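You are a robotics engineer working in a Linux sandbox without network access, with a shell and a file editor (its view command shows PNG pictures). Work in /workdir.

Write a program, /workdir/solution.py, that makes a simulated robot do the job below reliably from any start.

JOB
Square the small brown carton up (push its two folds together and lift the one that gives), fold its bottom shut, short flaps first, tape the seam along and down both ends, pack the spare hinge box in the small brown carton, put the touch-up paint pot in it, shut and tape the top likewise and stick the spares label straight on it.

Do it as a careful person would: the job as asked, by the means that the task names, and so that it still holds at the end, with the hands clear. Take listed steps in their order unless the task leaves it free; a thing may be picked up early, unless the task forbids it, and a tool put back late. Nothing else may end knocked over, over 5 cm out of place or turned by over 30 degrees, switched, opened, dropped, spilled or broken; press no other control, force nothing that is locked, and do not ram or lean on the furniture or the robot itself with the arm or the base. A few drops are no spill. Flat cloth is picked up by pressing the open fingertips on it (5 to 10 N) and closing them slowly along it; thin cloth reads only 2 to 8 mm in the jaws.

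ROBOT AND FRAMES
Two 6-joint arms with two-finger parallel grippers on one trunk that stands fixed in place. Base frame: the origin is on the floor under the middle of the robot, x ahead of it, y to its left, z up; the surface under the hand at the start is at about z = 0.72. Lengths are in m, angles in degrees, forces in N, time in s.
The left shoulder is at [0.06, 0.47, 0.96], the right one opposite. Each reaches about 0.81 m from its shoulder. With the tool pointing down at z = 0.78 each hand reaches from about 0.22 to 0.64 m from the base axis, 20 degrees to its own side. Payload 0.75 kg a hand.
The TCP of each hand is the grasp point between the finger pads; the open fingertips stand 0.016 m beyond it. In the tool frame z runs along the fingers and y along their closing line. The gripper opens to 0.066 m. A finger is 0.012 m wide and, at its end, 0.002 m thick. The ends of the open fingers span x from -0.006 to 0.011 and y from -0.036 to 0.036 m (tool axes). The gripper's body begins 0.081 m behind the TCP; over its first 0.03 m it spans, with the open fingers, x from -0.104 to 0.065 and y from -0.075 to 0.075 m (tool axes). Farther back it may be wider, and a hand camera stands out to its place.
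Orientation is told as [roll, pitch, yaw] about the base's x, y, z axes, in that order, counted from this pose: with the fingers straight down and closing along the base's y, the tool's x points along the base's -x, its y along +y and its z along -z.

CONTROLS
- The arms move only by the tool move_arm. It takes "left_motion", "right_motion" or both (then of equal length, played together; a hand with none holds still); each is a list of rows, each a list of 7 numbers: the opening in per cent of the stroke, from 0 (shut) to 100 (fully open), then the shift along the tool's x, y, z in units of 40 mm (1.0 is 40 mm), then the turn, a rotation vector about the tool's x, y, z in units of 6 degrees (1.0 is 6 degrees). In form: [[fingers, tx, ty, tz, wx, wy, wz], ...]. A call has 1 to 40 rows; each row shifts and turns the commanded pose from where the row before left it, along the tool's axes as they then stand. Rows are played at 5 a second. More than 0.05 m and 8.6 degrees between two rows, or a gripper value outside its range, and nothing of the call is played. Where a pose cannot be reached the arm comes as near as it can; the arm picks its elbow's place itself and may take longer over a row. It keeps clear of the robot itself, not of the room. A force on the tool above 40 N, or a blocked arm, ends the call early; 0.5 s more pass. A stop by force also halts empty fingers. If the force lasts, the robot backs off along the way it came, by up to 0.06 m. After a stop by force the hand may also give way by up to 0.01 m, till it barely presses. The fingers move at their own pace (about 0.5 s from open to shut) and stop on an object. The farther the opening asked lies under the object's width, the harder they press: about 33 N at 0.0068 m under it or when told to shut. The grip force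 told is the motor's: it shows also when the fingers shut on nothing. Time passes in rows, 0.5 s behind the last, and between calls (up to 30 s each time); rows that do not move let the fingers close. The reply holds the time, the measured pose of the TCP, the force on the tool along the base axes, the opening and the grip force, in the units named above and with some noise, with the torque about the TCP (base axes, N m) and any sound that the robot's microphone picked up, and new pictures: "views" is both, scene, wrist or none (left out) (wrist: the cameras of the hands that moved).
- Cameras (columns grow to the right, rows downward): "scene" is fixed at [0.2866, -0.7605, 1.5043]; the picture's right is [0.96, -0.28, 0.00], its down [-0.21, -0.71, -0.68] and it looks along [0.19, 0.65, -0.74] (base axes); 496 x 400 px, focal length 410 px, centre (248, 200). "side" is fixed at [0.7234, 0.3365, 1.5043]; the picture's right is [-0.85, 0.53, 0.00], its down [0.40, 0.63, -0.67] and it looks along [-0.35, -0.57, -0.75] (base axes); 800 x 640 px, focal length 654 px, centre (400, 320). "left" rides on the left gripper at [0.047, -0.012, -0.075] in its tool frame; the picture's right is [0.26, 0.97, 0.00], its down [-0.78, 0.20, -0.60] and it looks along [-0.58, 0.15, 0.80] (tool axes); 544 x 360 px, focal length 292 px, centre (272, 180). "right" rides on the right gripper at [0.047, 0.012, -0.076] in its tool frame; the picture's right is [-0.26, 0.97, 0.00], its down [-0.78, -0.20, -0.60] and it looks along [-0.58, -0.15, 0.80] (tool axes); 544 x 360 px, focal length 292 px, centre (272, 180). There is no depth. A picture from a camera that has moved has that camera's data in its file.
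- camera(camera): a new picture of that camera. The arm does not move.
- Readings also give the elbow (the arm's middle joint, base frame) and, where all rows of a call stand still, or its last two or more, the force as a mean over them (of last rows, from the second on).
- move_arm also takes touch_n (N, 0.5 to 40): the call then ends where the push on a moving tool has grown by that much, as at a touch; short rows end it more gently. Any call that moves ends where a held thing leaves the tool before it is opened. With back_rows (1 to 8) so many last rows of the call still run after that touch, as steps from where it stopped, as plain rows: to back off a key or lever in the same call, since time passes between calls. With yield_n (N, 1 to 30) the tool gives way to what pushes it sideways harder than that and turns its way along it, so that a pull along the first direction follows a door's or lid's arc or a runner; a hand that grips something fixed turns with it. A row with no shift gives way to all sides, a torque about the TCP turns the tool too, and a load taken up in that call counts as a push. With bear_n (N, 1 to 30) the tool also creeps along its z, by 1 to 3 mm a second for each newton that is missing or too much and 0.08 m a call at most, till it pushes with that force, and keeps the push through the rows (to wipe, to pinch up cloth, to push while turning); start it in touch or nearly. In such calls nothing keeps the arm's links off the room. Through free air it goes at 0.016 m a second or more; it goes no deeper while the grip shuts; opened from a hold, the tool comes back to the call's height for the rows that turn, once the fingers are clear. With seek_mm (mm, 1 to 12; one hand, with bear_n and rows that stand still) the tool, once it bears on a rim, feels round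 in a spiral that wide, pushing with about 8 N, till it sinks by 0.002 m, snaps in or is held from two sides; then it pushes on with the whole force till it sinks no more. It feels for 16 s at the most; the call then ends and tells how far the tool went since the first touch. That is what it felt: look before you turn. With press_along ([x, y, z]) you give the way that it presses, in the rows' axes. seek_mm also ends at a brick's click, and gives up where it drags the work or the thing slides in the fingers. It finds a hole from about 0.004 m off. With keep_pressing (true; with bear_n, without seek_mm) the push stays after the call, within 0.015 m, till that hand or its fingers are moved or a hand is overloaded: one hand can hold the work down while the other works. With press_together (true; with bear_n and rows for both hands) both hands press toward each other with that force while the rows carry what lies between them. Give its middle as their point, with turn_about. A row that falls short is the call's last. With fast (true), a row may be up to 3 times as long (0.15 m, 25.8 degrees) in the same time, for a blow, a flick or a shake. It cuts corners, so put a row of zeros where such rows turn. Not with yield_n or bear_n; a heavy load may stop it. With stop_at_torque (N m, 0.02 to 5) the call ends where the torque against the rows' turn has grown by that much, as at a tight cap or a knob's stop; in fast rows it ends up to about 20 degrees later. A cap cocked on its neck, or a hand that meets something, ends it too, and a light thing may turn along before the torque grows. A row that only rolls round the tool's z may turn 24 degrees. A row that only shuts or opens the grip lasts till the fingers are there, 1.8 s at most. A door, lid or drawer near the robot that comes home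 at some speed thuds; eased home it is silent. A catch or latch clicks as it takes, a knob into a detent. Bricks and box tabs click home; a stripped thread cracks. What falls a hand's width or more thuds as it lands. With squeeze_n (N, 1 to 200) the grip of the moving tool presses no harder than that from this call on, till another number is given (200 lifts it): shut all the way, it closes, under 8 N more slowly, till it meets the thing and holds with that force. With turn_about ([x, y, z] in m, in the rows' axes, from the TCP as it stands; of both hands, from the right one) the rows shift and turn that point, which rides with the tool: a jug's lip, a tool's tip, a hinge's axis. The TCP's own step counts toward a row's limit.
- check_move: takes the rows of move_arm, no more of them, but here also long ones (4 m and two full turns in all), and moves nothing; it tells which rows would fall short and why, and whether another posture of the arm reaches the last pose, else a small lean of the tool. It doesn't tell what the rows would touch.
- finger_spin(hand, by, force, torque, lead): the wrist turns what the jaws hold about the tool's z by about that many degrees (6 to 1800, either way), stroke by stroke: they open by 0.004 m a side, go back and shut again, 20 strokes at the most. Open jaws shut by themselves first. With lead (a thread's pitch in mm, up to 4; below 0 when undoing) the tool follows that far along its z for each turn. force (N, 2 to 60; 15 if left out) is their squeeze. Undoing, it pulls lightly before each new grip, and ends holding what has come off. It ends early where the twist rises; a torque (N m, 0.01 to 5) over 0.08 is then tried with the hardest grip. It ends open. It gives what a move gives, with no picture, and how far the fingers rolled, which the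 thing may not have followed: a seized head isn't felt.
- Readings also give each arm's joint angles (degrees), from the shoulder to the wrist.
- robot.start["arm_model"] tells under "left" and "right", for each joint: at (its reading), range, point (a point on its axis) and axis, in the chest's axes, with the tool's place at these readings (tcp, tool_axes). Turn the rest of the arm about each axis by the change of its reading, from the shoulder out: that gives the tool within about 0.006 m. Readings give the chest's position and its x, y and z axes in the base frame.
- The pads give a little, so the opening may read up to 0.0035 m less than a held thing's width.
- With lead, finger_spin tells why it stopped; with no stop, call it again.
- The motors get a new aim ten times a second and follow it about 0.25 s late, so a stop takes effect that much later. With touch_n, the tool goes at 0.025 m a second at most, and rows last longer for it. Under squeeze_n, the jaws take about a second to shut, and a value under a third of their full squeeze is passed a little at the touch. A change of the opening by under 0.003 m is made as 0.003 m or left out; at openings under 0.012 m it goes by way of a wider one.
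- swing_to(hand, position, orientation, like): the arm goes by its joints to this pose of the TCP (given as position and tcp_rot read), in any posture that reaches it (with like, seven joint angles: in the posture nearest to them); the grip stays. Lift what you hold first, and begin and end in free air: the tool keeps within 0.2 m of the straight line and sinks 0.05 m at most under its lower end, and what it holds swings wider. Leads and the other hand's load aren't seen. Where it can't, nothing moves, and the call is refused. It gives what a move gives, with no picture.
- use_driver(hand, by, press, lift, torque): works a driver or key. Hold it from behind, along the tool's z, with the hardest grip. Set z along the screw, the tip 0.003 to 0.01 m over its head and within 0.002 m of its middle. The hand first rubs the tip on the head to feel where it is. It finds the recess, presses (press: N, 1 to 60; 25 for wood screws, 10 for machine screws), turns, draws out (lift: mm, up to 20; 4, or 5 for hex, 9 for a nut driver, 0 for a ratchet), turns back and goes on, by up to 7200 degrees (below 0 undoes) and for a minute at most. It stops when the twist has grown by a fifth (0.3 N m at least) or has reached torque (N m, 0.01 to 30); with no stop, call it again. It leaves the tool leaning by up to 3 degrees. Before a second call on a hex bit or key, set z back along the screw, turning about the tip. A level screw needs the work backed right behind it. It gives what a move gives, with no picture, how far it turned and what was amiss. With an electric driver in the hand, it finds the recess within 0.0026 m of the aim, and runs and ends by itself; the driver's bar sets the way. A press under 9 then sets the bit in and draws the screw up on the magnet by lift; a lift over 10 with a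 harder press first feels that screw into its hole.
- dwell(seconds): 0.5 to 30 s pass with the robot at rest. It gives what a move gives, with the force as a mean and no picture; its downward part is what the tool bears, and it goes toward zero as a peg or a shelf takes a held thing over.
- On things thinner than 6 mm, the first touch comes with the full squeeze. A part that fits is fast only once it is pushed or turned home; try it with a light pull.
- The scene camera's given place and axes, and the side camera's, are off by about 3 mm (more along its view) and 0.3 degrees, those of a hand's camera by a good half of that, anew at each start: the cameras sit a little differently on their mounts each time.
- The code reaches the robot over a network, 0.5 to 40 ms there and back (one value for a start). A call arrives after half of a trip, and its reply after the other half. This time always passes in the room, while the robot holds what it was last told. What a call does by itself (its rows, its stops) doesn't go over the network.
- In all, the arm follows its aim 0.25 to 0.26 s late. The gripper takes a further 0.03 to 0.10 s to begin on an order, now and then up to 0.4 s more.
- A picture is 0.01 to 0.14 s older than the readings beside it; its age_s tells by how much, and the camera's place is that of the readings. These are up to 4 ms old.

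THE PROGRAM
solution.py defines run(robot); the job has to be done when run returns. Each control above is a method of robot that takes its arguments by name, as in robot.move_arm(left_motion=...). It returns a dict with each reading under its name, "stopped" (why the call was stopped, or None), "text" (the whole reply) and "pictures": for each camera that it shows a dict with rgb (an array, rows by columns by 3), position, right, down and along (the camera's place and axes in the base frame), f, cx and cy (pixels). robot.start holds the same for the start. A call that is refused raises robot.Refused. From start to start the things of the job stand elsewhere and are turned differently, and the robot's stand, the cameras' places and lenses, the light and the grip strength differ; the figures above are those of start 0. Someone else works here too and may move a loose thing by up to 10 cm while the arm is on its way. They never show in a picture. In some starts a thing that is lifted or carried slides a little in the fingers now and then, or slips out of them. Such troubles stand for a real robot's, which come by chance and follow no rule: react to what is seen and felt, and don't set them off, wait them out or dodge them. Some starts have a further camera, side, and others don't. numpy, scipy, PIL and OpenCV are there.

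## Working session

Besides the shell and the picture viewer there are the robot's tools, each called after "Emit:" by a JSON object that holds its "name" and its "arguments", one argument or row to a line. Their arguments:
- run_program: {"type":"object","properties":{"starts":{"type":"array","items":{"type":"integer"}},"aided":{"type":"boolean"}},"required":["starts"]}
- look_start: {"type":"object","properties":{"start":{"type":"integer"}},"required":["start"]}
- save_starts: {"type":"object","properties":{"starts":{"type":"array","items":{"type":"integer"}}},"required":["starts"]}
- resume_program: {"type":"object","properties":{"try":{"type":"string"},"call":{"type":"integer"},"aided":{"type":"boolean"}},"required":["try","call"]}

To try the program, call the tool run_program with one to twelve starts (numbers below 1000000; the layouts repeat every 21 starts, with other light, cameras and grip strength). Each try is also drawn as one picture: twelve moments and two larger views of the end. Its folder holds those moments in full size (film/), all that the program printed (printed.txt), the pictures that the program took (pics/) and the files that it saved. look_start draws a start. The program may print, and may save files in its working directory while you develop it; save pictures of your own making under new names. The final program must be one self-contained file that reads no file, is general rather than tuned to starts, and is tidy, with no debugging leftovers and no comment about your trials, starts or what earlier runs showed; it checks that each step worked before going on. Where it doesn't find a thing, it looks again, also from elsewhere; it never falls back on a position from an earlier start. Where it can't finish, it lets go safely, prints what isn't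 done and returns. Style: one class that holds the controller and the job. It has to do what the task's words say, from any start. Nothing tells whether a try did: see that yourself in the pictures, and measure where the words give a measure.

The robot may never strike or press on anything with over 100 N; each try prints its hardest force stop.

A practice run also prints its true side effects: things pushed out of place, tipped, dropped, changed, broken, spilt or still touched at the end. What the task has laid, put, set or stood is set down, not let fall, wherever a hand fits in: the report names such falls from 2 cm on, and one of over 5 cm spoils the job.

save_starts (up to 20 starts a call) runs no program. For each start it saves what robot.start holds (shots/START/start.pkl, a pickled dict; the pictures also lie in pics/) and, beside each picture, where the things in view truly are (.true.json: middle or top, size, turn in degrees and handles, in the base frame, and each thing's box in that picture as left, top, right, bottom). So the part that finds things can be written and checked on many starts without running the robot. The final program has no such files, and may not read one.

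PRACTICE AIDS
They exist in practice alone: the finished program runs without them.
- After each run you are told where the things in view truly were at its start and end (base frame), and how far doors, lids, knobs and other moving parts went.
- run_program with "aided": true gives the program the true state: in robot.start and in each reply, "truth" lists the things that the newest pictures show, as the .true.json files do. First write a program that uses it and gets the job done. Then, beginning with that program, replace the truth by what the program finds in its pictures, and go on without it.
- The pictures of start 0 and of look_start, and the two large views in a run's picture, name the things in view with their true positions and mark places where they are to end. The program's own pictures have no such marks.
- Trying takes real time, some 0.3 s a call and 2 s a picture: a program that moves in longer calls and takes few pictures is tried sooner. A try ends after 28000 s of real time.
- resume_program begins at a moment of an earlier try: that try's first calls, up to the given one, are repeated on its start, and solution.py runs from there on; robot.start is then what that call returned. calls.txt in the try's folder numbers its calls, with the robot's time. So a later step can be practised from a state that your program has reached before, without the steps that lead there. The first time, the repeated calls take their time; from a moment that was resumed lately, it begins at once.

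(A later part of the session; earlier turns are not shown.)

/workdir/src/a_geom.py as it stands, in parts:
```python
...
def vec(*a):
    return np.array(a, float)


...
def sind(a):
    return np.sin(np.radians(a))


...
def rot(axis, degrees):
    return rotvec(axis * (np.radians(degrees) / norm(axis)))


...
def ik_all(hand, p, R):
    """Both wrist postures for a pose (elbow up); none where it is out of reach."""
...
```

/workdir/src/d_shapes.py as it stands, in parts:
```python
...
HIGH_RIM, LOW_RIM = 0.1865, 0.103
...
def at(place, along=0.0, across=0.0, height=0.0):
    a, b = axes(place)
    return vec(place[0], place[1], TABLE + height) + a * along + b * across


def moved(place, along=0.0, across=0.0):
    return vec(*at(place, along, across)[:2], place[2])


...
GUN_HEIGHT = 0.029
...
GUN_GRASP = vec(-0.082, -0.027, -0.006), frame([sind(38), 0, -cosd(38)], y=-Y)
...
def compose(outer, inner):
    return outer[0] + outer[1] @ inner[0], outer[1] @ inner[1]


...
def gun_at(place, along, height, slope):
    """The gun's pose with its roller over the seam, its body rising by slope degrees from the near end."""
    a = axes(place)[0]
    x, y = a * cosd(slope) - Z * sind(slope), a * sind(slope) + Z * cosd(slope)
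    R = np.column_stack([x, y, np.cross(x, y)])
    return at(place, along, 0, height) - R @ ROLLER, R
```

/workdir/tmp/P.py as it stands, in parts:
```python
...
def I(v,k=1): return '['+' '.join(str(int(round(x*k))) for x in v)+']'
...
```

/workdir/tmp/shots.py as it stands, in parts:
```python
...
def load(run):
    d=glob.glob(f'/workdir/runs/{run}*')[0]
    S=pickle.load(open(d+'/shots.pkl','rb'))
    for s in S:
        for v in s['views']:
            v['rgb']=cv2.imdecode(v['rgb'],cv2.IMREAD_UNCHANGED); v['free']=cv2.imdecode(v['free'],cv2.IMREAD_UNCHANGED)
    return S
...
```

```bash
cd /workdir && cat src/p_square.py src/q_flaps.py
```

```text
    # ----- squaring up

    @staticmethod
    def backstop(place, off=0.0, height=0.0, roll=0.0):
        """The shut left fingers at the lying carton's left fold."""
        a, b = axes(place)
        R = rot(Z, 20) @ frame(-Z * cosd(40) - b * sind(40), x=-a) @ rot(Z, roll)
        return fingertip(at(place, -0.015, LONG / 2 + off, height), R, x=0.005, y=0.002)

    @staticmethod
    def straddle(place, across, height, tilt, finger):
        """The open right fingers astride the right fold; finger is -1 for the outer one and 1 for the inner."""
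        a, b = axes(place)
        return fingertip(at(place, -0.01, across, height), frame(b * sind(tilt) - Z * cosd(tilt), x=-a), y=0.034 * finger)

    def lifter(self, place, radius, rise, tilt=32):
        """The outer right fingertip's edge on the right fold, as that swings about the nearest crease."""
        return self.straddle(place, -LONG / 2 - radius * cosd(rise) - 0.001, CARD + radius * sind(rise) - 0.0005, tilt, -1)

    def squaring_place(self):
        """Where the flat carton and the hands at its folds have the most room."""
        def bulk(place):
            return [balls_on(lying_panels(place, 2)), balls_on(lying_panels(moved(place, 0, 0.012), 85)),
                    balls_at(self.backstop(place, 0.012), 0), balls_at(self.lifter(place, SHORT + 0.012, 0)),
                    balls_at(self.straddle(place, -LONG / 2 - SHORT - 0.02, 0.03, 30, -1))]
        return self.roomiest(vec(0.335, -0.06, 0), bulk, (0, 0.015), np.arange(-8, 5) / 100, (0, -4, 4))

    def drag_flat(self, to):
        """Slides the flat carton to a place under the fingertips of both hands."""
        def hands(place, up=0.0):
            turn = rot(Z, place[2])
            return {'left': fingertip(at(place, -0.02, 0.085, 0.008 + up), leaning(turn @ vec(-0.6, 1, 0), 22), x=0.005),
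                    'right': fingertip(at(place, -0.02, -0.2, 0.011 + up), turn @ DOWN)}

        def path(via):
            return places_between(self.place, via, 2)[1:] + places_between(via, to, 3)[1:]

        vias = [(self.place + to) / 2] + [moved(self.place, -0.02, side) for side in (0.015, -0.015)]
        via = max(vias, key=lambda via: sum(min(self.gap([balls_on(lying_panels(p, 2))]), 0.01) for p in path(via)))
        stops = [hands(place) for place in path(via)]
        self.travel(**ways(hands(self.place, 0.06), hands(self.place), *stops), grip=dict(left=OPEN, right=OPEN))
        self.move(0.6, **hands(self.place, 0.008))
        self.move(0.3, **hands(self.place), push=dict(left=-Z * 4, right=-Z * 4), rest=3)
        pull = unit(at(to) - at(self.place) + X * 1e-6) * 2 - Z * 4
        self.move(0.5, **ways(*stops), push=dict(left=pull, right=pull), rest=1)
        self.move(0.5, **ways(hands(to, 0.005), hands(to, 0.06)), push=SLACK)
        self.place = to

    def plant(self, right, roll=0.0):
        """Sets the left fingers on the table just off the left fold, and takes the right hand to the first
        of the poses that are to follow. Returns the carton's place once it is pushed against the fingers."""
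        off = 0.012
        self.travel(left=[self.backstop(self.place, off + 0.02, 0.08), self.backstop(self.place, off, 0, roll)],
                    right=[shifted(right[0], Z * 0.09)] + right, grip=dict(left=SHUT, right=OPEN))
        self.move(0.6, left=self.backstop(self.place, off, 0.012, roll), right=shifted(right[0], Z * 0.012))
        self.settle(*HANDS)
        self.move(0.2, left=self.backstop(self.place, off, -0.003, roll), right=right[0], rest=2)
        self.stay(left=-Z * 5)
        return moved(self.place, 0, off - CARD)

    def span(self):
        """The distance between the fingertips of the two hands."""
        left, right = (p + R[:, 2] * TIP for p, R in map(self.pose, HANDS))
        return norm(left - right)

    def crack(self, roll):
        """Pushes the flat carton's folds together and lifts the right one, until the tube opens.

        It opens only if the fingers' edges bear on the folds close to their creases, so the right
        fingertip takes its height from the table.
        """
        b = axes(self.place)[1]
        start = self.lifter(self.place, SHORT + 0.012, -0.8)
        place = self.plant([shifted(start, -Z * 0.003), self.lifter(self.place, 0.163, 75)], roll)
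        level = Z * (self.pose('right')[0][2] - start[0][2])
        on = shifted(self.lifter(place, SHORT, self.shear), level)
        miss = 0.0
        for _ in range(4):
            self.move(0.3, right=shifted(on, -b * 0.02 - Z * miss), push=dict(right=b * 0), rest=1)
            self.move(0.2, right=shifted(on, -Z * miss), push=dict(right=b * 4), rest=2)
            high = self.pose('right')[0][2] - on[0][2]
            if abs(high) < 0.0013:
                break
            miss += 0.8 * high
        level = level + b * np.clip((self.pose('right')[0] - on[0]) @ b, -0.008, 0.008)
        self.move(push=dict(left=-Z * 5 - b * 7, right=b * 11), rest=3)
        flat = self.span()
        self.move(0.25, right=[shifted(self.lifter(place, SHORT, rise), level) for rise in (10, 19, 27)], rest=1)
        arc = [shifted(self.lifter(place, 0.166, rise, tilt), level) for rise, tilt in ((35, 32), (50, 28), (65, 22), (78, 16))]
        if self.span() < flat - 0.004:
            self.move(0.4, right=arc[:2], push=dict(left=-Z * 5 - b * 2, right=b * 3))
            self.move(0.4, right=arc[2:], push=dict(right=b * 2))
            self.move(0.6, right=arc[-2::-1], push=dict(right=b * 0))
        self.move(0.4, right=[self.lifter(place, SHORT, 14), self.lifter(place, 0.195, 10)], push=dict(left=-Z * 4, right=b * 0))
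        self.shift('right', Z * 0.08 - b * 0.01)
        self.move(0.6, left=self.backstop(place, 0.04, 0.08), push=dict(left=b * 0))
        self.place, self.shear = place, 18

    def bend_square(self):
        """Pushes the opened tube square and on as far as its creases go, after which it stays square."""
        def pushing(place, rise):
            radius, tilt = np.interp(rise, [15, 60, 90], [0.158, 0.14, 0.125]), np.interp(rise, [60, 80], [30, 45])
            return self.straddle(place, -LONG / 2 - radius * cosd(rise) - 0.002 * sind(rise), radius * sind(rise), tilt, -1)

        def bending(place, shear):
            across = -LONG / 2 - SHORT * cosd(shear) + 0.033 / sind(shear / 2) - 0.002
            return self.straddle(place, across, SHORT * sind(shear) + 0.005, 45 - 0.62 * (shear - 90), 1)

        b, first = axes(self.place)[1], max(self.shear - 4, 9)
        rises = np.linspace(first, 90, 7)
        start = shifted(pushing(self.place, first), -b * 0.03)
        place = self.plant([start] + [pushing(self.place, rise) for rise in rises] + [bending(self.place, 135)])
        self.move(0.4, right=[pushing(place, rise) for rise in rises], push=dict(right=b * 2))
        self.move(0.3, right=bending(place, 90), push=dict(right=-Z * 7 + b), rest=2)
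        self.move(0.15, left=[self.backstop(place, 0.007, 0.003), self.backstop(place, 0.02, 0.025)], push=dict(left=b * 0))
        # The tube is about to lean far to the left: it goes to the right until it has room for that.
        to = self.roomiest(place, lambda p: [balls_on(lying_panels(p, shear)) for shear in (110, 135)],
                           (0,), -np.arange(14) / 100, (0,))
        if to[1] < place[1]:
            self.move(0.2, left=self.backstop(place, 0.003, 0.025), push=dict(left=-b * 3), rest=1)
            self.move(push=dict(right=-Z * 2 + b * 2), rest=1)
            self.move(0.4, left=self.backstop(to, 0.003, 0.025), right=bending(to, 90))
            self.move(push=dict(right=-Z * 7 + b), rest=3)
        self.move(0.7, left=[self.backstop(to, 0.03, 0.04), self.backstop(to, 0.1, 0.28)], push=dict(left=b * 0))
        self.move(0.4, right=[bending(to, shear) for shear in (100, 110, 120, 128, 135)], push=dict(right=-Z * 7 + b * 2))
        self.call('dwell', seconds=6)
        self.move(0.4, right=[bending(to, shear) for shear in (125, 115, 105, 100)], push=dict(right=-Z * 2))
        self.move(0.3, right=backed(bending(to, 95), 0.03), push=dict(right=b * 0))
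        self.shift('right', Z * 0.05 - b * 0.03)
        self.place, self.shear = moved(to, 0, -0.005), 90

    def square_up(self):
        rolls = itertools.cycle((0, -10, 10))
        for _ in range(10):
            if self.shear > 78:
                return
            to = self.squaring_place()
            if self.shear > 8:
                self.bend_square()
            elif not self.is_at(to, 0.012, 3):
                self.drag_flat(to)
            else:
                self.crack(next(rolls))
            self.see_carton(*HANDS)
        raise Mishap('the carton does not stay square')

    # ----- moving the carton between the hands

    def slide(self, to, side, half, height):
        """Slides the carton to a place between the fingertips of both hands, on its walls that lie half away
        from its middle; side is the heading of the left one, from the carton's."""
        def hands(place, off=0.0):
            out = rot(Z, place[2] + side) @ X
            return {hand: fingertip(at(place, height=height) + out * sign * (half + off), leaning(out * sign, 42), x=-0.005)
                    for hand, sign in zip(HANDS, (1, -1))}

        def pressing(place):
            out = rot(Z, place[2] + side) @ X
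            return dict(left=-out * 3, right=out * 3)

        stops = [hands(place) for place in places_between(self.place, to, 4)]
        wide = hands(self.place, 0.02)
        self.travel(**ways(both(wide, backed, 0.08), wide, *stops), grip=dict(left=OPEN, right=OPEN))
        self.move(0.7, **wide)
        self.move(0.3, **stops[0], push=pressing(self.place), rest=2)
        self.move(0.5, **ways(*stops[1:]), push=pressing(to), rest=1)
        self.move(0.6, **ways(hands(to, 0.02), both(hands(to, 0.02), backed, 0.08)), push=SLACK)
        self.place = to

    @staticmethod
    def pinching(middle, out, half, lean, tilt):
        """Both hands' open fingertips on two opposite walls: the left one's faces out. The fingers point a
        little toward lean, and lie side by side across it."""
        poses = {}
        for hand, sign in zip(HANDS, (1, -1)):
            R, edge = frame(-sign * out * cosd(tilt) + lean * sind(tilt), x=-lean), 0.005 * np.clip(tilt / 5, -1, 1)
            poses[hand] = fingertip(middle + out * sign * half - lean * edge, R, x=edge)
        return poses

    def pinch_and_turn(self, stops, half, force):
        """Takes the carton between both hands through stops (middle, out, lean, tilt) and lets it go."""
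        def hands(stop, off=0.0):
            return self.pinching(stop[0], stop[1], half + off, *stop[2:])

        def pressing(stop):
            return dict(left=-stop[1] * force, right=stop[1] * force)

        wide = hands(stops[0], 0.022)
        self.travel(**ways(both(wide, shifted, Z * 0.1), wide, *map(hands, stops)), grip=dict(left=OPEN, right=OPEN))
        self.move(0.7, **wide)
        self.settle(*HANDS)
        self.move(0.3, **hands(stops[0]))
        self.move(push=pressing(stops[0]), rest=4)
        for stop in stops[1:]:
            self.move(0.5, **hands(stop), push=pressing(stop))
            if self.span() < 2 * half - 0.035:
                raise Mishap('the carton is not between the hands')
        self.move(push=SLACK, rest=3)
        wide = hands(stops[-1], 0.025)
        self.move(0.4, **wide)
        self.move(**both(wide, shifted, Z * 0.12))

    def pinched_bulk(self, stop, half):
        """Balls on the hands at a stop of pinch_and_turn."""
        return np.vstack([balls_at(pose) for pose in self.pinching(stop[0], stop[1], half, *stop[2:]).values()])

    def stand_up(self):
        """Stands the square tube on its top flaps."""
        if not self.lying:
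            return
        self.square_up()
        half = LONG / 2 + CARD

        def taking(place):
            a, b = axes(place)
            return at(place, 0, -SHORT / 2 * cosd(self.shear), SHORT / 2 + CARD + 0.008), b, a, 10

        def rolled(place, height, roll):
            a, b = axes(place)
            return at(place, height=height), b, rot(b, roll) @ a, 10

        def lying_bulk(place):
            return [balls_on(lying_panels(place, 90)), self.pinched_bulk(taking(place), half + 0.015)]

        def rolling(place):
            return [rolled(place, 0.2, roll) for roll in (15, 50, 90)] + [
                rolled(place, FLAP + WALL / 2 + up, 90) for up in (0.02, 0)]

        def rolling_bulk(place):
            tubes = [tube_panels(middle - np.cross(lean, out) * SHORT / 2, frame(np.cross(lean, out), x=lean), 90,
                                 np.zeros((2, 4))) for middle, out, lean, _ in rolling(place)]
            return [balls_on(np.vstack(tubes)), self.pinched_bulk(rolling(place)[-1], half + 0.02)]

        ys = np.arange(-9, 4) / 100
        to = self.roomiest(vec(0.335, -0.06, 0), lying_bulk, (0, 0.015), ys, (0,))
        if self.gap(lying_bulk(self.place)) < min(self.gap(lying_bulk(to)), 0.015) - 0.008 or abs(self.place[2]) > 12:
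            self.slide(to, 90, half, 0.035)
            self.see_carton(*HANDS)
        end = self.roomiest(vec(0.36, -0.07, 0), rolling_bulk, (-0.01, 0, 0.015), ys, (0,))
        first = taking(self.place)
        self.pinch_and_turn([first, (first[0] + Z * 0.06, *first[1:])] + rolling(end), half, 10)
        self.lying, self.place, self.rim, self.flaps = False, end - vec(0, 0, 90), HIGH_RIM, np.zeros(4)
        self.see_carton(*HANDS)

    # ----- flaps

    def on_flap(self, place, side, along, radius, fold):
        """A point in the middle of the thickness of the left (side 1) or right (side -1) long flap."""
        return at(place, along, side * (SHORT / 2 + 0.0005 - radius * sind(fold)), self.rim + 0.001 + radius * cosd(fold))

    def flap_grip(self, hand, place, spread):
        """A hand's grip from above on the long flap on its side; spread moves it toward the hand's end."""
        a = axes(place)[0]
        side, lean = (1, -30 - 160 * spread) if hand == 'left' else (-1, 15)
        return self.on_flap(place, side, -side * spread, 0.069, self.flaps[1 + side]), frame(-Z * cosd(lean) - a * sind(lean), x=-a)

    def grip_flaps(self, hands, spread, later=()):
        """Takes hold of the long flaps, in postures that last through the later places."""
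        grips = {hand: self.flap_grip(hand, self.place, spread) for hand in hands}
        later = [{hand: self.flap_grip(hand, place, spread) for hand in hands} for place in later]
        self.travel(**ways(both(grips, backed, 0.07), grips, *later), grip={hand: OPEN for hand in hands})
        self.move(0.6, **grips)
        self.settle(*hands)
        self.fingers(**{hand: SHUT for hand in hands})
        return all(0.001 < self.opening(hand) < 0.008 for hand in hands)

    def working_place(self):
        """Where the standing carton is best folded and taped: the gun has room, and the arms reach, at both ends."""
        def guns(place):
            return [gun_at(place, along, self.rim - 0.043, slope)
                    for along, slope in ((LONG / 2 + 0.025, 102), (-LONG / 2 - 0.025, 34))]

        def bulk(place):
            return [balls_on(standing_panels(place, self.rim, np.zeros(4)))] + [
                np.vstack([placed_balls(gun, GUN_BALLS), balls_at(compose(gun, GUN_GRASP), 0.02)]) for gun in guns(place)]

        def spare_reach(place):
            return min(elbow_bend('left', self.astride('left', place, 0.101, 0.003)) - 52,
                       *[elbow_bend('right', compose(gun, GUN_GRASP)) - 74 for gun in guns(place)])

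        return self.roomiest(vec(0.36, -0.09, -30), bulk, np.arange(-2, 3) / 100, (-0.02, -0.01, 0, 0.01), (-4, 0, 4),
                             spare_reach)

    def turn_by_flaps(self, to):
        """Carries the standing carton by its long flaps, just clear of the table, to a place."""
        places = places_between(self.place, to, 6)
        spread = 0.075 if self.place[2] < -50 else 0.03
        if self.grip_flaps(HANDS, spread, places):
            stops = [{hand: shifted(self.flap_grip(hand, place, spread), Z * 0.008) for hand in HANDS} for place in places]
            self.move(0.5, **ways(*stops, both(stops[-1], shifted, -Z * 0.009)), rest=1)
            self.place = to
        self.let_go(*HANDS)

    def astride(self, hand, place, along, height, tilt=12):
        """A hand's fingers one behind the other over the carton's end on its side, from the short flap's hinge."""
        end = -1 if hand == 'left' else 1
        point = at(place, end * along, end * 0.01 * (tilt < 20), self.rim - 0.003 + height)
        return fingertip(point, leaning(-axes(place)[1] * end, tilt))

    def fold_short_flaps(self):
        """Folds each short flap right down into the carton and pinches it against its wall: it then springs
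        back only as far as level. The other hand holds the opposite end meanwhile."""
        def astride(hand, *stop):
            return self.astride(hand, self.place, *stop)

        def poses(hand):
            arc = [(0.153 - 0.052 * sind(fold) + 0.004 * cosd(fold), 0.058 * cosd(fold) + 0.003 * sind(fold))
                   for fold in (-25, 0, 25, 50, 70, 90)]
            return [astride(hand, *stop) for stop in [(0.175, 0.11, 28)] + arc + [(0.101, -0.05)]]

        over, on = astride('right', 0.122, 0.11), astride('right', 0.122, 0.025)
        self.travel(left=poses('left'), right=[over, on] + poses('right'), grip=dict(left=OPEN, right=OPEN))
        if self.flaps[3] < 15:
            self.move(0.7, right=on)
            self.fingers(right=SHUT)
        for hand in HANDS:
            if hand == 'right':
                self.fingers(right=OPEN)
                self.move(0.8, right=[over, poses(hand)[0]])
            self.move(0.6, **{hand: poses(hand)[1:-1]})
            self.move(0.4, **{hand: poses(hand)[-1]})
            self.move(0.08, **{hand: astride(hand, 0.117, -0.052)}, grip={hand: 20}, gradually=True, rest=3)
        self.call('dwell', seconds=3)
        self.move(0.12, **{hand: astride(hand, 0.108, -0.05) for hand in HANDS}, grip=dict(left=OPEN, right=OPEN),
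                  gradually=True)
        self.move(0.7, **{hand: [astride(hand, 0.108, 0.03), astride(hand, 0.12, 0.11, 28)] for hand in HANDS})
        self.flaps[1::2] = 92

    def folding(self, side, fold):
        """A hand's fingertips on the outside of the left (side 1) or right (side -1) long flap."""
        b = axes(self.place)[1]
        point = self.on_flap(self.place, side, -0.02 if side > 0 else 0.03, np.interp(fold, [0, 90], [0.068, 0.062]), fold)
        return fingertip(point + (b * side * cosd(fold) + Z * sind(fold)) * 0.003,
                         leaning(rot(Z, 35) @ b if side > 0 else -b, 42), x=-0.005 * np.clip((48 - fold) / 10, -1, 1))

    def fold_long_flap(self, hand):
        """Folds the long flap on a hand's side shut and keeps it down."""
        side = 1 if hand == 'left' else -1
        arc = [self.folding(side, fold) for fold in np.linspace(min(self.flaps[1 + side], 60) - 22, 90, 7)]
        self.travel(**{hand: [shifted(arc[0], (Z + axes(self.place)[1] * side) * 0.02)] + arc},
                    grip={hand: SHUT if side > 0 else OPEN})
        inward = -axes(self.place)[1] * side
        # The left hand, which holds the other flap while the right one is folded, leans against the push.
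        self.move(0.6, **{hand: arc[1]})
        self.move(0.5, **{hand: arc[2:4]}, push={'left': -inward * 4, hand: inward * 4})
        self.move(0.5, **{hand: arc[4:]}, push={'left': inward * 0, hand: -Z * 4})
        self.move(push={hand: -Z * 6}, rest=2)
        if self.pose(hand)[0][2] > arc[-1][0][2] + 0.012:
            self.flaps[1::2] = 60
            raise Mishap(f'the {hand} flap does not shut over the short ones')
        self.flaps[1 + side] = 90

    def on_seam(self):
        """The left hand's pose that holds both long flaps down, near the near end."""
        toward = rot(Z, -45) @ -axes(self.place)[0]
        return fingertip(at(self.place, -0.07, 0, self.rim + 0.003), leaning(toward, 40), x=0.005)

    def fold_long_flaps(self):
        """Folds the right long flap and then the left one; the left hand ends holding both down."""
        if self.flaps[2] < 20 and not self.grip_flaps(['left'], 0.02):
            raise Mishap('the left flap cannot be held')
        self.fold_long_flap('right')
        if self.flaps[2] < 20:
            self.let_go('left')
        self.see_carton('left')
        self.fold_long_flap('left')
        b, hold = axes(self.place)[1], self.on_seam()
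        self.move(0.7, left=[self.folding(1, 70), self.folding(1, 40), shifted(self.folding(1, 30), Z * 0.04 + b * 0.02)],
                  push=dict(left=b * 0))
        self.move(0.8, left=shifted(hold, Z * 0.08 + b * 0.02), grip=dict(left=OPEN))
        self.move(0.5, left=[shifted(hold, Z * 0.04 + b * 0.01), hold], push=dict(left=-Z * 5), rest=2)
        self.move(0.6, right=[self.folding(-1, 70), shifted(self.folding(-1, 70), (Z - b) * 0.06)], push=dict(right=b * 0))
        self.see_carton('right')

    def shut_flaps(self):
        """Folds the upper flaps, the short ones first. The left hand ends holding them down."""
        to = self.working_place()
        for _ in range(4):
            if self.flaps[::2].max() < 20 and not self.is_at(to, 0.02, 6):
                self.turn_by_flaps(to)
            elif not self.is_at(to, 0.035, 9):
                self.slide(to, 90, SHORT / 2 + 0.002, self.rim - 0.06)
            else:
                break
            self.see_carton(*HANDS)
        else:
            raise Mishap('the carton cannot be brought to its place')
        for _ in range(2):
            if self.flaps[1::2].min() < 82:
                self.fold_short_flaps()
                self.see_carton(*HANDS)
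        self.flaps[1::2] = np.maximum(self.flaps[1::2], 90)
        if self.flaps[::2].min() < 85:
            self.fold_long_flaps()
        else:
            hold = self.on_seam()
            self.travel(left=[shifted(hold, Z * 0.06), hold], grip=dict(left=OPEN))
            self.move(0.5, left=hold, push=dict(left=-Z * 5), rest=2)
```

```bash
cd /workdir && cat dev/dev.py dev/x.py mk.py dry.py dryall.sh tmp/ed.py tmp/tr.py tmp/P.py
```

```text
import pickle, base64, traceback, copy, time
np.set_printoptions(precision=3,suppress=True,linewidth=200)
NAMES=dict(box='spare hinge box',pot='touch-up paint pot',gun='red tape gun',feeder='spares label',leaflet='carton leaflet')
def I(v,k=1): return '['+' '.join(str(int(round(x*k))) for x in v)+']'
def PL(p): return I((p[0]*1000,p[1]*1000,*p[2:]))
QS=[]
_fit,_flap_fold,_tape_shows=fit,flap_fold,tape_shows
def fit(*a,**k):
    r=_fit(*a,**k); QS.append(r[1]); return r
FF=[]
def flap_fold(*a):
    r=_flap_fold(*a); FF.append(f'{a[-1]}:{r[0]}/{r[1]*100:.0f}'); return r
SO=[]
def tape_shows(*a):
    r=_tape_shows(*a); SO.append(r); return r
class Dev(Job):
    def __init__(s,robot):
        s.T={}; s.n=0; s.states={}; s.shots=[]; s.trace=open('trace.txt','w'); s.dry=type(robot).__name__=='R'; s.stage=0
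        Job.__init__(s,robot)
        if STATE: s.__dict__.update(pickle.loads(base64.b64decode(STATE)))
        s.truth(robot.start); s.aided=bool(robot.start.get('truth'))
    def note_(s,*a,loud=False):
        print(f'#{s.n}',*a,file=s.trace,flush=True)
        if loud: print(f'#{s.n}',*a)
    def truth(s,r):
        for t in r.get('truth') or []: s.T[t['name'].replace('small brown carton','C')]=t
    def snap(s): s.states[s.n]=pickle.dumps({k:v for k,v in s.__dict__.items() if k not in('robot','reply','states','views','shots','trace','dry','aided')})
    def where(s,n=1):
        f=[f for f in traceback.extract_stack() if f.name not in('call','play','move','shift','travel','swing','settle','fingers','look','where','look_at','<listcomp>','see_carton','roll_to','fit_thing','let_go','take_route','send')]
        return ' '.join(f'{g.name}:{g.lineno}' for g in f[-n:])
    def call(s,control,**kw):
        r=Job.call(s,control,**kw); s.n+=1; s.truth(r)
        if r['stopped']: s.note_('STOP',s.where(),r['stopped'][:90],loud='fold_short' not in s.where() or 'left the tool' not in r['stopped'])
        for l in r['text'].split('\n'):
            if 'joints allow' in l: pass
            elif l.split(':')[0] not in KNOWN and not l.startswith(('left_','right_','stopped')):
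                s.note_('TEXT',s.where(),l[:140],loud='rip' not in l and 'snap' not in l)
        if control=='move_arm' and not s.dry:
            e=lambda h:h[0].upper()+I(s.pose(h)[0]-s.aim(h)[0],1000)+I(s.force(h)) if h+'_motion' in kw else ''
            s.note_(s.where(),s.brief(),*map(e,HANDS),s.extra())
        s.snap(); return r
    def roomiest(s,best,bulk,*a):
        p=Job.roomiest(s,best,bulk,*a); f=traceback.extract_stack()[-2]; s.note_('room',f.name,PL(p),I([s.gap([b]) for b in bulk(p)],1000)); return p
    def brief(s):
        T=s.T; C=T.get('C')
        if not C or 'C left wall' not in T: return ''
        return f"C{I(C['centre'],1000)} {C['yaw']:.0f} t{C['tilt']:.0f} w{T['C left wall']['now']:.0f}"
    def play(s,*a,**k):
        ok=Job.play(s,*a,**k); s.snap()
        if s.dry:
            for h,qs in a[0].items():
                if len(qs) and min(q[2] for q in qs)<52 and 'survey' not in s.where(): print('WARN q3',h,round(min(q[2] for q in qs)),s.where())
        return ok
    def persist(s,step,*a):
        s.stage+=1; s.note_('STEP',step.__name__,*a,f"t={s.reply['time_s']:.0f}"); return Job.persist(s,step,*a)
    def recover(s):
        import sys
        s.note_('RECOVER',[f'{f.name}:{f.lineno}' for f in traceback.extract_tb(sys.exc_info()[2])[1:]],s.brief(),loud=True)
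        if s.dry: raise RuntimeError('dry mishap')
        Job.recover(s)
    def keep(s,kind,views,**more):
        if s.dry: return
        V=[{k:(cv2.imencode('.png',v[k])[1] if k in('rgb','free') else v[k]) for k in v if k!='features' and k[0]!='edges'} for v in views]
        st={k:copy.deepcopy(s.__dict__.get(k)) for k in('place','shear','lying','rim','flaps','things','error')}
        s.shots.append(dict(kind=kind,n=s.n,views=V,T=copy.deepcopy(s.T),state=st,**more))
    def true_thing(s,name):
        t=s.T[NAMES[name]]; p=vec(*t['centre'][:2],t['yaw']); return moved(p,.036,.009) if name=='gun' else p
    def thing_err(s,name,place):
        if NAMES[name] not in s.T: return np.zeros(3)
        e=place-s.true_thing(name); e[2]=wrap(e[2],dict(box=180,pot=1).get(name,360)); return e
    def true_carton(s):
        T=s.T; C=T['C']; shear=T['C left wall']['now']
        if C['tilt']<30 or C['tilt']>150: return dict(lying=True,place=vec(*C['centre'][:2],wrap(C['yaw']+90)),shear=shear)
        g=lambda k:vec(*T['C '+k]['centre']); l,r=g('left wall'),g('right wall'); m=(l+r)/2
        a=(r-l)*vec(1,1,0); sign=1 if a[0]-a[1]>0 else -1; a=a*sign
        up='bottom' if g('back bottom flap')[2]>g('back top flap')[2] else 'top'
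        side=lambda k:(g('back wall')-m)@np.cross(Z,a)>0
        order=['back' if not side(0) else 'front','left' if sign>0 else 'right','back' if side(0) else 'front','right' if sign>0 else 'left']
        return dict(lying=False,place=vec(*m[:2],heading(a)),shear=shear,rim=HIGH_RIM if m[2]>.82 else LOW_RIM,flaps=vec(*[T[f'C {k} {up} flap']['now'] for k in order]))
    def calibrate(s,views):
        n=Job.calibrate(s,views); s.keep('survey',views); s.note_('cal',n,*[s.error[h][6:12].round(1) for h in HANDS]); return n
    def see_all(s):
        if s.dry:
            s.survey(); s.__dict__.update(s.true_carton()); s.note_carton()
            for n in NAMES:
                if NAMES[n] in s.T: s.note(n,s.true_thing(n))
            return
        Job.see_all(s); s.snap()
        if s.aided: s.note_('all',PL(s.place-s.true_carton()['place']),*[n+PL(s.thing_err(n,p)) for n,p in sorted(s.things.items())],loud=True)
    def find_flat_carton(s,views):
        z=s.error['left'][14]; ok=Job.find_flat_carton(s,views); s.note_('level',round(s.error['left'][14]-z,1),I(QS,100)); return ok
    def fit_carton(s,views,spans):
        if s.dry: return vec(*s.place,s.shear),1
        if spans[0]<.03 or spans[0]>.2: s.keep('carton',views)
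        x,q=Job.fit_carton(s,views,spans); s.cq=s.__dict__.get('cq',[])[-2:]+[q]; return x,q
    def see_carton(s,*hands,**k):
        guess=s.place; s.cq=[]; FF.clear(); Job.see_carton(s,*hands,**k); s.snap()
        if s.dry: return
        out=['see',s.where(),PL(s.place),round(s.shear),'off',PL(s.place-guess),'q',I(s.cq,100),*FF]; loud=False
        if s.aided:
            t=s.true_carton(); e=s.place-t['place']; out+=['err',PL(e),round(t['shear']),I(t.get('flaps',[]))]
            loud=norm(e[:2])>.012 or abs(e[2])>3 or (s.lying and abs(s.shear-t['shear'])>4) or len(s.cq)>2 or norm((s.place-guess)[:2])>.03
            if not s.lying and not t['lying'] and np.abs(np.minimum(s.flaps,90)-np.minimum(t['flaps'],90)).max()>10: loud=True
        s.note_(*out,loud=loud)
    def fit_thing(s,name,views,everywhere=False,clear=.16):
        if s.dry: return s.things[name]
        if clear<.2 and len(views)!=17: s.keep(name,views)
        p=Job.fit_thing(s,name,views,everywhere,clear); e=s.thing_err(name,p) if p is not None else None
        moved=name in s.things and norm(s.thing_err(name,s.things[name])[:2])>.025
        if clear<.2 or p is not None or moved:
            s.note_('thing',s.where(),name,f'q{QS[-1]*100:.0f}',None if p is None else 'err'+PL(e),'MOVED'*int(moved),
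                loud=moved or (clear<.2 if p is None else norm(e[:2])>.013 or abs(e[2])>5))
        return p
    def true_in_hand(s):
        g=s.T['red tape gun']; ce=vec(*g['centre']); hd=vec(*g['handles'][0]); p,R=s.pose('right'); v=-R[:,1]
        u=unit(ce-hd-v*.017); v=unit(v-u*(u@v)); return compose(inverse((p,R)),(ce+u*.036+v*.009,np.column_stack([u,v,np.cross(u,v)])))
    def hold_gun(s,in_hand):
        if not s.held['right'] and not s.dry: s.keep('gun closed',[s.look('right')],in_hand=s.true_in_hand() if s.aided else None,got=in_hand)
        Job.hold_gun(s,in_hand)
    def see_gun_in_hand(s):
        if s.dry:
            import os
            s.hold_gun(compose((np.zeros(3),rot(Y,float(os.environ.get('DROOP',0)))),inverse(GUN_GRASP))); return
        V=[s.look(n) for n in ('right','left','scene')]; h=s.true_in_hand() if s.aided else None
        s.keep('gun held',V,in_hand=h,tool=s.pose('right')); Job.see_gun_in_hand(s); s.snap()
        f=lambda h:I(inverse(h)[0],1000)+f' {np.degrees(np.arcsin(h[1][2,0])):.1f}'
        s.note_('gun in hand',f(s.in_hand),*(['true',f(h),'roller err',I(h[1].T@(s.in_hand[0]+s.in_hand[1]@ROLLER-h[0]-h[1]@ROLLER),1000)] if s.aided else []),loud='tape_seam' in s.where(2))
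    def taped_at(s,along):
        ok=Job.taped_at(s,along); s.note_('tape',along,round(SO[-1],2),loud=not ok and not s.dry); return ok or s.dry
    def label_in(s,views,pose):
        if s.dry: return 0,.19
        if not s.label_laid: s.keep('label held',views)
        r=Job.label_in(views,pose); s.note_('label',round(r[0],1),round(r[1],2),s.extra() if s.label_laid else '',loud=s.label_laid); return r
    def span(s):
        d=Job.span(s); s.note_('span',round(d*1000)); return d+(.1 if s.dry and 'pinch' in s.where(2) else 0)
    def extra(s):
        if s.lying or 'C right wall' not in s.T: return ''
        try: t=s.true_carton()
        except KeyError: return ''
        if t['lying']: return ''
        out=PL(t['place'])+I(t['flaps']); loc=lambda p:I(rot(Z,-t['place'][2])@(p-at(t['place'],height=t['rim']+.0022)),1000)
        if s.held.get('right')=='gun':
            h=s.true_in_hand(); ce,Rg=compose(s.pose('right'),h)
            out+=' roller'+loc(ce+Rg@ROLLER)+f' GAM{np.degrees(np.arcsin(h[1][2,0])):.0f}'
        elif s.held.get('right'):
            g=s.T[NAMES[s.held['right']]]; ce=vec(*g['centre']); p,R=s.pose('right'); out+=' at'+loc(ce)+' inhand'+I(R.T@(ce-p),1000)+f" t{g['tilt']}"
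        if s.held.get('left') or 'label' in s.way_back:
            g=s.T['spares label']; ce=vec(*g['centre']); p,R=s.pose('left'); out+=' label'+loc(ce)+' inhand'+I(R.T@(ce-p),1000)+f" y{g['yaw']} t{g['tilt']}"
        return out
KNOWN={'stops so far','time_s','chest position','chest axes','taken'}
def run(robot):
    c=Dev(robot)
    try: experiment(c)
    except Exception as e: print('ERROR',[f'{f.name}:{f.lineno}' for f in traceback.extract_tb(e.__traceback__)[1:]],repr(e))
    if not c.dry: pickle.dump(c.states,open('states.pkl','wb')); pickle.dump(c.shots,open('shots.pkl','wb'))
    c.trace.close()
def experiment(c):
    if STATE:
        skip=[c.stage-1]; persist=c.persist; c.see_all=lambda:None; c.stage=0
        def later(*a):
            if skip[0]>0: skip[0]-=1; c.stage+=1
            else: persist(*a)
        Dev.persist_,Dev.persist=Dev.persist,lambda s,*a:later(*a); persist=lambda *a:Dev.persist_(c,*a); del c.see_all; Dev.see_all=lambda s:None
    c.work()
#!/usr/bin/env python3
"""mk.py exp1.py [exp2.py ...] [@try:call]  -> solution.py (dev build)"""
import sys,glob,pickle,base64
src=''.join(open(f).read() for f in sorted(glob.glob('/workdir/src/[a-y]_*.py')))
state=None; files=[]
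for a in sys.argv[1:]:
    if a[0]=='@':
        t,n=a[1:].split(':'); d=glob.glob(f'/workdir/runs/{t}*')[0]
        state=base64.b64encode(pickle.load(open(d+'/states.pkl','rb'))[int(n)]).decode(); print(d)
    else: files.append(a)
out=src+f'\nSTATE={state!r}\n'+open('/workdir/dev/dev.py').read()+''.join(open(f).read() for f in files)
compile(out,'solution.py','exec'); open('/workdir/solution.py','w').write(out)
#!/usr/bin/env python3
"""dry.py [start] : run solution.py against a kinematic stand-in (no physics) to catch reach errors"""
import sys,pickle,base64,os,numpy as np,importlib.util,glob,json
from scipy.spatial.transform import Rotation
sp=importlib.util.spec_from_file_location('sol','/workdir/solution.py'); S=importlib.util.module_from_spec(sp); sp.loader.exec_module(S)
os.chdir('/workdir/tmp')
class R:
    class Refused(Exception): pass
    def __init__(s):
        i=int(sys.argv[1]) if len(sys.argv)>1 else 10
        st=pickle.load(open(f'/workdir/shots/{i}/start.pkl','rb')); s.pics=st['pictures']; s.g={}
        s.q={h:np.delete(np.array(st[h+'_joint angles']),2) for h in S.HANDS}
        T={}
        if getattr(S,'STATE',None):
            d=pickle.loads(base64.b64decode(S.STATE)); s.q={h:d['goal'][h].copy() for h in S.HANDS}; s.cmd=dict(d['command'])
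        else:
            s.cmd={h:S.fk(h,s.q[h]) for h in S.HANDS}
            for f in glob.glob(f'/workdir/shots/{i}/pics/*.true.json'):
                for t in json.load(open(f))['things']: T[t['name']]=t
            if 'small brown carton' not in T:
                w=T['small brown carton left wall']; ax=-np.array(w['axis']); p=np.array(w['centre'])-.035*np.cross([0,0,1],ax)
                T['small brown carton']=dict(name='small brown carton',centre=list(p),yaw=S.heading(ax)-90,tilt=0)
            T.setdefault('red tape gun',dict(name='red tape gun',centre=[.47,-.58,.749],yaw=0))
            T.setdefault('carton leaflet',dict(name='carton leaflet',centre=[.68,-.2,.85],yaw=-90))
        s.T=list(T.values()); s.t=0; s.start=s.reply(); s.start['pictures']=s.pics
    def reply(s):
        r=dict(stopped=None,text='time_s: 0',truth=s.T,pictures={},time_s=s.t)
        for h in S.HANDS:
            p,Rm=S.fk(h,s.q[h]); r[h+'_position']=list(p); r[h+'_tcp_rot']=list(Rotation.from_matrix(Rm@S.DOWN).as_euler('xyz',degrees=True))
            r[h+'_joint angles']=list(np.insert(s.q[h],2,0)); r[h+'_opening']=s.g.get(h,.02); r[h+'_wrist_force']=[0,0,0]; r[h+'_torque']=[0,0,0]
        return r
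    def move_arm(s,**k):
        for h in S.HANDS:
            for row in k.get(h+'_motion') or []:
                p,Rm=s.cmd[h]; s.cmd[h]=p,Rm=p+Rm@np.array(row[1:4])*.04,Rm@S.rotvec(np.radians(np.array(row[4:])*6))
                c=S.ik_all(h,p,Rm)
                if c: s.q[h]=min(c,key=lambda q:np.abs(q-s.q[h]).sum())-S.joint_torques(h,s.q[h],S.Z*6,-S.Z*.14)/S.STIFFNESS
        s.t+=.5+.2*max(len(k.get(h+'_motion') or []) for h in S.HANDS)
        for h in S.HANDS:
            if k.get(h+'_motion'):
                import traceback; names=[f.name for f in traceback.extract_stack()]
                s.g[h]=max(k[h+'_motion'][-1][0]*.00066,.0217 if 'take_gun' in names else .052 if 'pack' in names else .003)
        return s.reply()
    def swing_to(s,hand,position,orientation,like):
        s.q[hand]=np.delete(np.array(like),2); s.cmd[hand]=S.fk(hand,s.q[hand]); s.t+=2; print('swing_to',hand,s.q[hand].round()); return s.reply()
    def camera(s,camera): r=s.reply(); r['pictures']={camera:s.pics[camera]}; return r
    def dwell(s,seconds): return s.reply()
S.run(R())
#!/bin/bash
cd /workdir; seq 0 19 | xargs -P2 -I{} sh -c './dry.py {} | grep "ERR\|WARN\|RECOV\|Giving\|again" | cut -c1-260 | sed "s/^/{}: /"'
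def sub(f,a,b,n=1):
    f='/workdir/'+f; s=open(f).read(); assert s.count(a)>=1,(f,a[:60]); assert n==0 or s.count(a)==1,('many',f,a[:60]); open(f,'w').write(s.replace(a,b))
def cut(f,a,b,new):
    """replace from the start of a up to (not including) b"""
    f='/workdir/'+f; s=open(f).read(); i=s.index(a); j=s.index(b,i+1) if b else len(s); open(f,'w').write(s[:i]+new+s[j:])
#!/usr/bin/env python3
"""tr.py run from to [grep] : compact trace"""
import sys,re,glob
d=glob.glob(f'/workdir/runs/{sys.argv[1]}*')[0]; a,b=int(sys.argv[2]),int(sys.argv[3]); pat=sys.argv[4] if len(sys.argv)>4 else ''
last={}
for l in open(d+'/trace.txt'):
    m=re.match(r'#(\d+) ',l)
    if not m or not a<=int(m[1])<=b or 'joints allow' in l or ' room ' in l or not re.search(pat,l): continue
    for k,r in enumerate((r'C\[[^]]*\] -?\d+ t\d+ w\d+',r'\[\d+ -?\d+ -?\d+\]\[-?\d+ -?\d+ -?\d+ -?\d+\]')):
        m=re.search(r,l)
        if m and (last.get(k)==m[0] or k==0 and re.search(r'\]\[-?\d+ -?\d+ -?\d+ -?\d+\]',l) and ' t90' in l): l=l.replace(m[0],'')
        if m: last[k]=m[0]
    print(re.sub(r' +',' ',l.strip())[:170])
exec(open('/workdir/tmp/S.py').read())
import time,pickle,os
sys.path.insert(0,'/workdir/tmp')
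from shots import load,sheet
NAMES=dict(box='spare hinge box',pot='touch-up paint pot',gun='red tape gun',feeder='spares label',leaflet='carton leaflet')
def I(v,k=1): return '['+' '.join(str(int(round(x*k))) for x in v)+']'
def PL(p): return I((p[0]*1000,p[1]*1000,*p[2:]))
def true_carton(T):
    C=T['C']; shear=T['C left wall']['now']
    if C['tilt']<30 or C['tilt']>150: return dict(lying=True,place=vec(*C['centre'][:2],wrap(C['yaw']+90)),shear=shear)
    g=lambda k:vec(*T['C '+k]['centre']); l,r=g('left wall'),g('right wall'); m=(l+r)/2
    a=(r-l)*vec(1,1,0); sign=1 if a[0]-a[1]>0 else -1; a=a*sign
    up='bottom' if g('back bottom flap')[2]>g('back top flap')[2] else 'top'
    side=lambda k:(g('back wall')-m)@np.cross(Z,a)>0
    order=['back' if not side(0) else 'front','left' if sign>0 else 'right','back' if side(0) else 'front','right' if sign>0 else 'left']
    return dict(lying=False,place=vec(*m[:2],heading(a)),shear=shear,rim=HIGH_RIM if m[2]>.82 else LOW_RIM,flaps=vec(*[T[f'C {k} {up} flap']['now'] for k in order]))
def draw(v,shapes,zoom=1):
    im=cv2.resize(v['rgb'],None,fx=zoom,fy=zoom,interpolation=cv2.INTER_CUBIC)
    for sh,col in zip(shapes,[(0,255,0),(255,0,255),(0,255,255),(255,255,0),(255,0,0),(0,0,255)]*3):
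        m,s=pieces(sh[0],.006); k=in_sight(v['p'],m,sh[1])&((m-v['p'])@v['R'][:,2]>.02)
        for u in (project(v,m[k])+.5)*zoom-.5:
            if abs(u).max()<5000: cv2.circle(im,tuple(np.int32(np.round(u))),1 if zoom>1 else 0,col,-1)
    return im
def true_thing(T,name):
    t=T[NAMES[name]]; p=vec(*t['centre'][:2],t['yaw']); return moved(p,.036,.009) if name=='gun' else p
def thing_err(T,name,x):
    e=x-true_thing(T,name); e[2]=wrap(e[2],dict(box=180,pot=1).get(name,360)); return e
def job(s):
    j=Job.__new__(Job); j.__dict__.update(things={},blocks={},lying=True,shear=2.,held=dict(left=None,right=None)); j.__dict__.update({k:v for k,v in s['state'].items() if v is not None}); return j
```

```bash
cd /workdir && cat tmp/t15.py tmp/t13.py tmp/t16.py tmp/shots.py; ls shots | tr '\n' ' '; ls runs | tail -12; cat > tmp/lay.py <<'E'
import json,glob
for i in range(21):
    T={}
    for f in glob.glob(f'/workdir/shots/{i}/pics/*.true.json'):
        for t in json.load(open(f))['things']: T[t['name']]=t
    g=lambda n:(f"{T[n]['centre'][0]:.2f},{T[n]['centre'][1]:.2f},{T[n]['yaw']:.0f}" if n in T else '-')
    print(i,*[g(n) for n in('red tape gun','spare hinge box','touch-up paint pot','spares label','carton leaflet')],sep=' | ')
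E
python3 tmp/lay.py; head -c 300 tmp/S.py; ls -la tmp/S.py
```

```text
exec(open('/workdir/tmp/P.py').read())
S=pickle.load(open('/workdir/runs/075_start0/states.pkl','rb'))
def J(n):
    j=Job.__new__(Job); j.__dict__.update(pickle.loads(S[n])); return j
def show(j,stops):
  for a,b in zip(stops,stops[1:]):
    print(I(a),end=' ')
    for k in np.linspace(0,1,6):
        p,R=fk('right',a+(b-a)*k); m=np.cross(R@j.load['right'][1],-Z*5.4)@R[:,1]; print(f'{m:.2f}/{p[2]:.2f}',end=' ')
    print()
j=J(300); q=j.posture('right',j.hoisting(j.gun_home)[::-1]); print(I(q)); show(j,j.route('right',q))
print(I(j.in_hand[0],1000))
for n in (302,303): print(I(J(n).goal['right']))
for roll in (0,):
  j.in_hand=inverse(GUN_GRASP); h=j.hoisting(j.gun_home); print([(round(j.room('right',q,h)),I(q)) for q in ik_all('right',*h[0])])
exec(open('/workdir/tmp/P.py').read())
for run in sys.argv[1:]:
    S=load(run); out=[run]
    for i,s in enumerate(S):
        j=job(s); V=s['views']; j.load={}; j.point={}; j.carried={}; j.doubts=[]
        if s['kind'] in('gun held','gun closed'):
            j.look=lambda n:V[0]; j.pose=lambda h:fk('right',V[0]['q'],j.error['right'][6:]); j.see_gun_in_hand(); h=s['in_hand']
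            if run<'074': h=compose(h,(vec(.036,.009,0),np.eye(3)))
            out+=['|',round(np.degrees(np.arcsin(j.in_hand[1][2,0])),1),round(np.degrees(np.arcsin(h[1][2,0])),1),I(inverse(j.in_hand)[0]-GUN_GRASP[0],1000),I(h[1].T@(j.in_hand[0]+j.in_hand[1]@ROLLER-h[0]-h[1]@ROLLER),1000)]
    print(*out)
exec(open('/workdir/tmp/P.py').read())
ims=[]
for run in ('075_start5','075_start1'):
    S=[s for s in load(run) if s['kind']=='gun held']
    for s in (S[1],):
        sh=posed(SHAPES['gun'],compose(compose(s['tool'],s['in_hand']),(-Z*GUN_HEIGHT,np.eye(3))))
        for v in s['views']:
            im=draw(v,[sh],1)
            if v['name']=='right': im[tuple(red_outline(v).T[::-1])]=(0,255,255)
            ims.append(im[:360])
sheet(ims,cols=3,w=544)
import pickle,glob,cv2,numpy as np
def load(run):
    d=glob.glob(f'/workdir/runs/{run}*')[0]
    S=pickle.load(open(d+'/shots.pkl','rb'))
    for s in S:
        for v in s['views']:
            v['rgb']=cv2.imdecode(v['rgb'],cv2.IMREAD_UNCHANGED); v['free']=cv2.imdecode(v['free'],cv2.IMREAD_UNCHANGED)
    return S
def sheet(ims,out='/workdir/tmp/m.png',cols=3,w=544):
    ims=[cv2.resize(i,(w,int(i.shape[0]*w/i.shape[1])),interpolation=cv2.INTER_AREA if w<i.shape[1] else cv2.INTER_CUBIC) for i in ims]
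    rows=[]
    for k in range(0,len(ims),cols):
        r=ims[k:k+cols]; h=max(i.shape[0] for i in r)
        r=[np.pad(i,((0,h-i.shape[0]),(0,0),(0,0))) for i in r]+[np.zeros((h,w,3),np.uint8)]*(cols-len(r))
        rows.append(np.hstack(r))
    cv2.imwrite(out,np.vstack(rows)[:,:,::-1])
0 1 10 11 12 13 14 15 16 17 18 19 2 3 4 5 6 7 8 9 072_start5
073_start0
073_start11
073_start5
073_start7
074_start0
074_start1
074_start2
074_start5
075_start0
075_start1
075_start5
0 | - | 0.42,-0.45,14 | 0.56,-0.44,-112 | 0.47,0.10,-81 | -
1 | 0.43,-0.55,9 | 0.40,-0.41,-171 | 0.53,-0.39,-106 | 0.53,0.17,-92 | 0.69,-0.13,-88
2 | 0.57,-0.57,1 | 0.48,-0.43,1 | 0.57,-0.43,-100 | 0.54,0.17,-101 | -
3 | 0.43,-0.54,1 | 0.44,-0.42,-30 | 0.59,-0.43,-98 | 0.52,0.15,-95 | -
4 | 0.45,-0.57,3 | 0.44,-0.42,110 | 0.54,-0.43,-97 | 0.53,0.15,-72 | 0.74,-0.17,-106
5 | 0.47,-0.54,0 | 0.44,-0.41,108 | 0.59,-0.41,-90 | 0.54,0.16,-90 | -
6 | - | 0.46,-0.41,-77 | 0.59,-0.40,-89 | 0.58,0.16,-94 | -
7 | 0.44,-0.59,1 | 0.39,-0.45,49 | 0.54,-0.44,-85 | 0.52,0.10,-86 | -
8 | 0.47,-0.54,0 | 0.43,-0.42,162 | 0.59,-0.41,-90 | 0.54,0.16,-90 | -
9 | - | 0.51,-0.40,66 | 0.60,-0.42,-95 | 0.55,0.16,-77 | -
10 | 0.43,-0.56,-1 | 0.45,-0.43,-104 | 0.56,-0.41,-125 | 0.59,0.17,-119 | 0.80,-0.18,-92
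11 | 0.47,-0.62,-4 | 0.40,-0.46,-5 | 0.51,-0.45,-113 | 0.53,0.12,-101 | 0.71,-0.29,-81
12 | - | 0.43,-0.46,-132 | 0.54,-0.46,-90 | 0.49,0.11,-90 | -
13 | 0.46,-0.52,-2 | 0.50,-0.39,3 | 0.59,-0.40,-92 | 0.57,0.15,-103 | 0.76,-0.20,-96
14 | - | 0.42,-0.45,26 | 0.54,-0.46,-90 | 0.49,0.11,-90 | -
15 | 0.48,-0.56,2 | 0.43,-0.44,-19 | 0.60,-0.44,-98 | 0.54,0.15,-75 | -
16 | 0.46,-0.58,-8 | 0.40,-0.44,-10 | 0.55,-0.45,-82 | 0.50,0.13,-90 | -
17 | 0.47,-0.54,0 | 0.46,-0.42,-151 | 0.59,-0.41,-90 | 0.54,0.16,-90 | 0.77,-0.19,-90
18 | - | 0.42,-0.46,0 | 0.54,-0.46,-90 | 0.49,0.11,-90 | -
19 | - | 0.42,-0.46,0 | 0.54,-0.46,-90 | 0.49,0.11,-90 | -
20 | - | - | - | - | -
import importlib.util,numpy as np,glob,types,sys
np.set_printoptions(precision=3,suppress=True,linewidth=200)
sys.path.insert(0,'/workdir/dev')
exec(''.join(open(f).read() for f in sorted(glob.glob('/workdir/src/[a-y]_*.py'))))
-rw-r--r-- 1 agent agent 228 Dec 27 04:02 tmp/S.py
```

```bash
cd /workdir && cat > tmp/t17.py <<'E'
exec(open('/workdir/tmp/P.py').read())
for g in ((.43,-.55,9),(.57,-.57,1),(.46,-.59,-10),(.47,-.62,-4),(.46,-.52,-2),(.47,-.54,0),(.40,-.62,-10),(.4,-.5,0)):
    place=moved(vec(*g),.036,.009); out=[]
    for pitch in (0,25,50,75,90):
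        R=rot(Z,place[2])@rot(Y,pitch); h=at(place,*GUN_GRASP[0][:2],GUN_HEIGHT+GUN_GRASP[0][2]+.012+.21*sind(pitch))
        out.append(I(ik_all('right',*compose((h-R@GUN_GRASP[0],R),GUN_GRASP))[0]))
    print(g,*out)
for rim in (HIGH_RIM,LOW_RIM):
    print([I(ik_all('right',*compose(gun_at(vec(.36,-.09,-30),al,rim+h,sl),GUN_GRASP))[0]) for al,h,sl in((.163,.03,90),(.153,-.04,104),(0,.013,75),(-.136,-.05,35),(-.18,.08,60))])
E
python3 tmp/t17.py
```

```text
(0.43, -0.55, 9) [-31 25 144 128 30 15] [-22 6 129 12 34 140] [-15 10 106 -5 75 158] [-11 23 86 -12 106 160] [-9 31 78 -17 120 160]Traceback (most recent call last):
  File "/workdir/tmp/t17.py", line 6, in <module>
    out.append(I(ik_all('right',*compose((h-R@GUN_GRASP[0],R),GUN_GRASP))[0]))
                 ~~~~~~~~~~~~~~~~~~~~~~~~~~~~~~~~~~~~~~~~~~~~~~~~~~~~~~~~^^^
IndexError: list index out of range
```

```bash
cd /workdir && sed -i "s/out.append(I(ik_all('right',\*compose((h-R@GUN_GRASP\[0\],R),GUN_GRASP))\[0\]))/out.append(I((ik_all('right',*compose((h-R@GUN_GRASP[0],R),GUN_GRASP))+[[]])[0]))/" tmp/t17.py && python3 tmp/t17.py
```

```text
(0.43, -0.55, 9) [-31 25 144 128 30 15] [-22 6 129 12 34 140] [-15 10 106 -5 75 158] [-11 23 86 -12 106 160] [-9 31 78 -17 120 160]
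(0.57, -0.57, 1) [-20 34 117 120 14 43] [-16 26 97 5 44 160] [-13 36 65 -3 91 166] [] []
(0.46, -0.59, -10) [-25 26 141 158 25 8] [-22 10 123 5 34 165] [-19 16 97 -2 78 171] [-18 30 74 -5 113 172] [-17 40 63 -7 129 171]
(0.47, -0.62, -4) [-33 28 134 132 24 22] [-27 14 117 8 37 151] [-23 20 92 -4 80 163] [-20 34 67 -10 115 163] [-19 44 54 -15 131 160]
(0.46, -0.52, -2) [-15 25 144 162 27 5] [-12 8 126 4 33 167] [-10 14 101 -2 77 173] [-8 27 79 -4 111 173] [-8 36 69 -6 127 173]
(0.47, -0.54, 0) [-20 26 140 150 25 11] [-15 10 123 6 34 160] [-12 16 98 -3 78 169] [-10 30 74 -7 112 169] [-10 39 63 -10 128 168]
(0.4, -0.62, -10) [-39 24 148 145 31 8] [-32 4 132 9 32 151] [-27 9 108 -4 75 165] [-24 21 88 -9 107 166] [-23 30 80 -12 121 166]
(0.4, -0.5, 0) [-16 23 156 164 37 0] [-11 -1 139 5 29 165] [-8 3 116 -2 73 173] [-7 16 96 -4 104 174] [-6 25 89 -5 118 174]
['[21 12 77 38 53 -52]', '[15 22 78 53 56 -60]', '[56 -5 103 -13 30 -3]', '[103 25 93 -78 68 53]', '[96 9 76 -51 66 31]']
['[21 14 90 48 42 -66]', '[15 27 87 62 49 -74]', '[56 -1 114 -25 15 10]', '[103 34 96 -83 66 66]', '[96 10 91 -59 57 46]']
```

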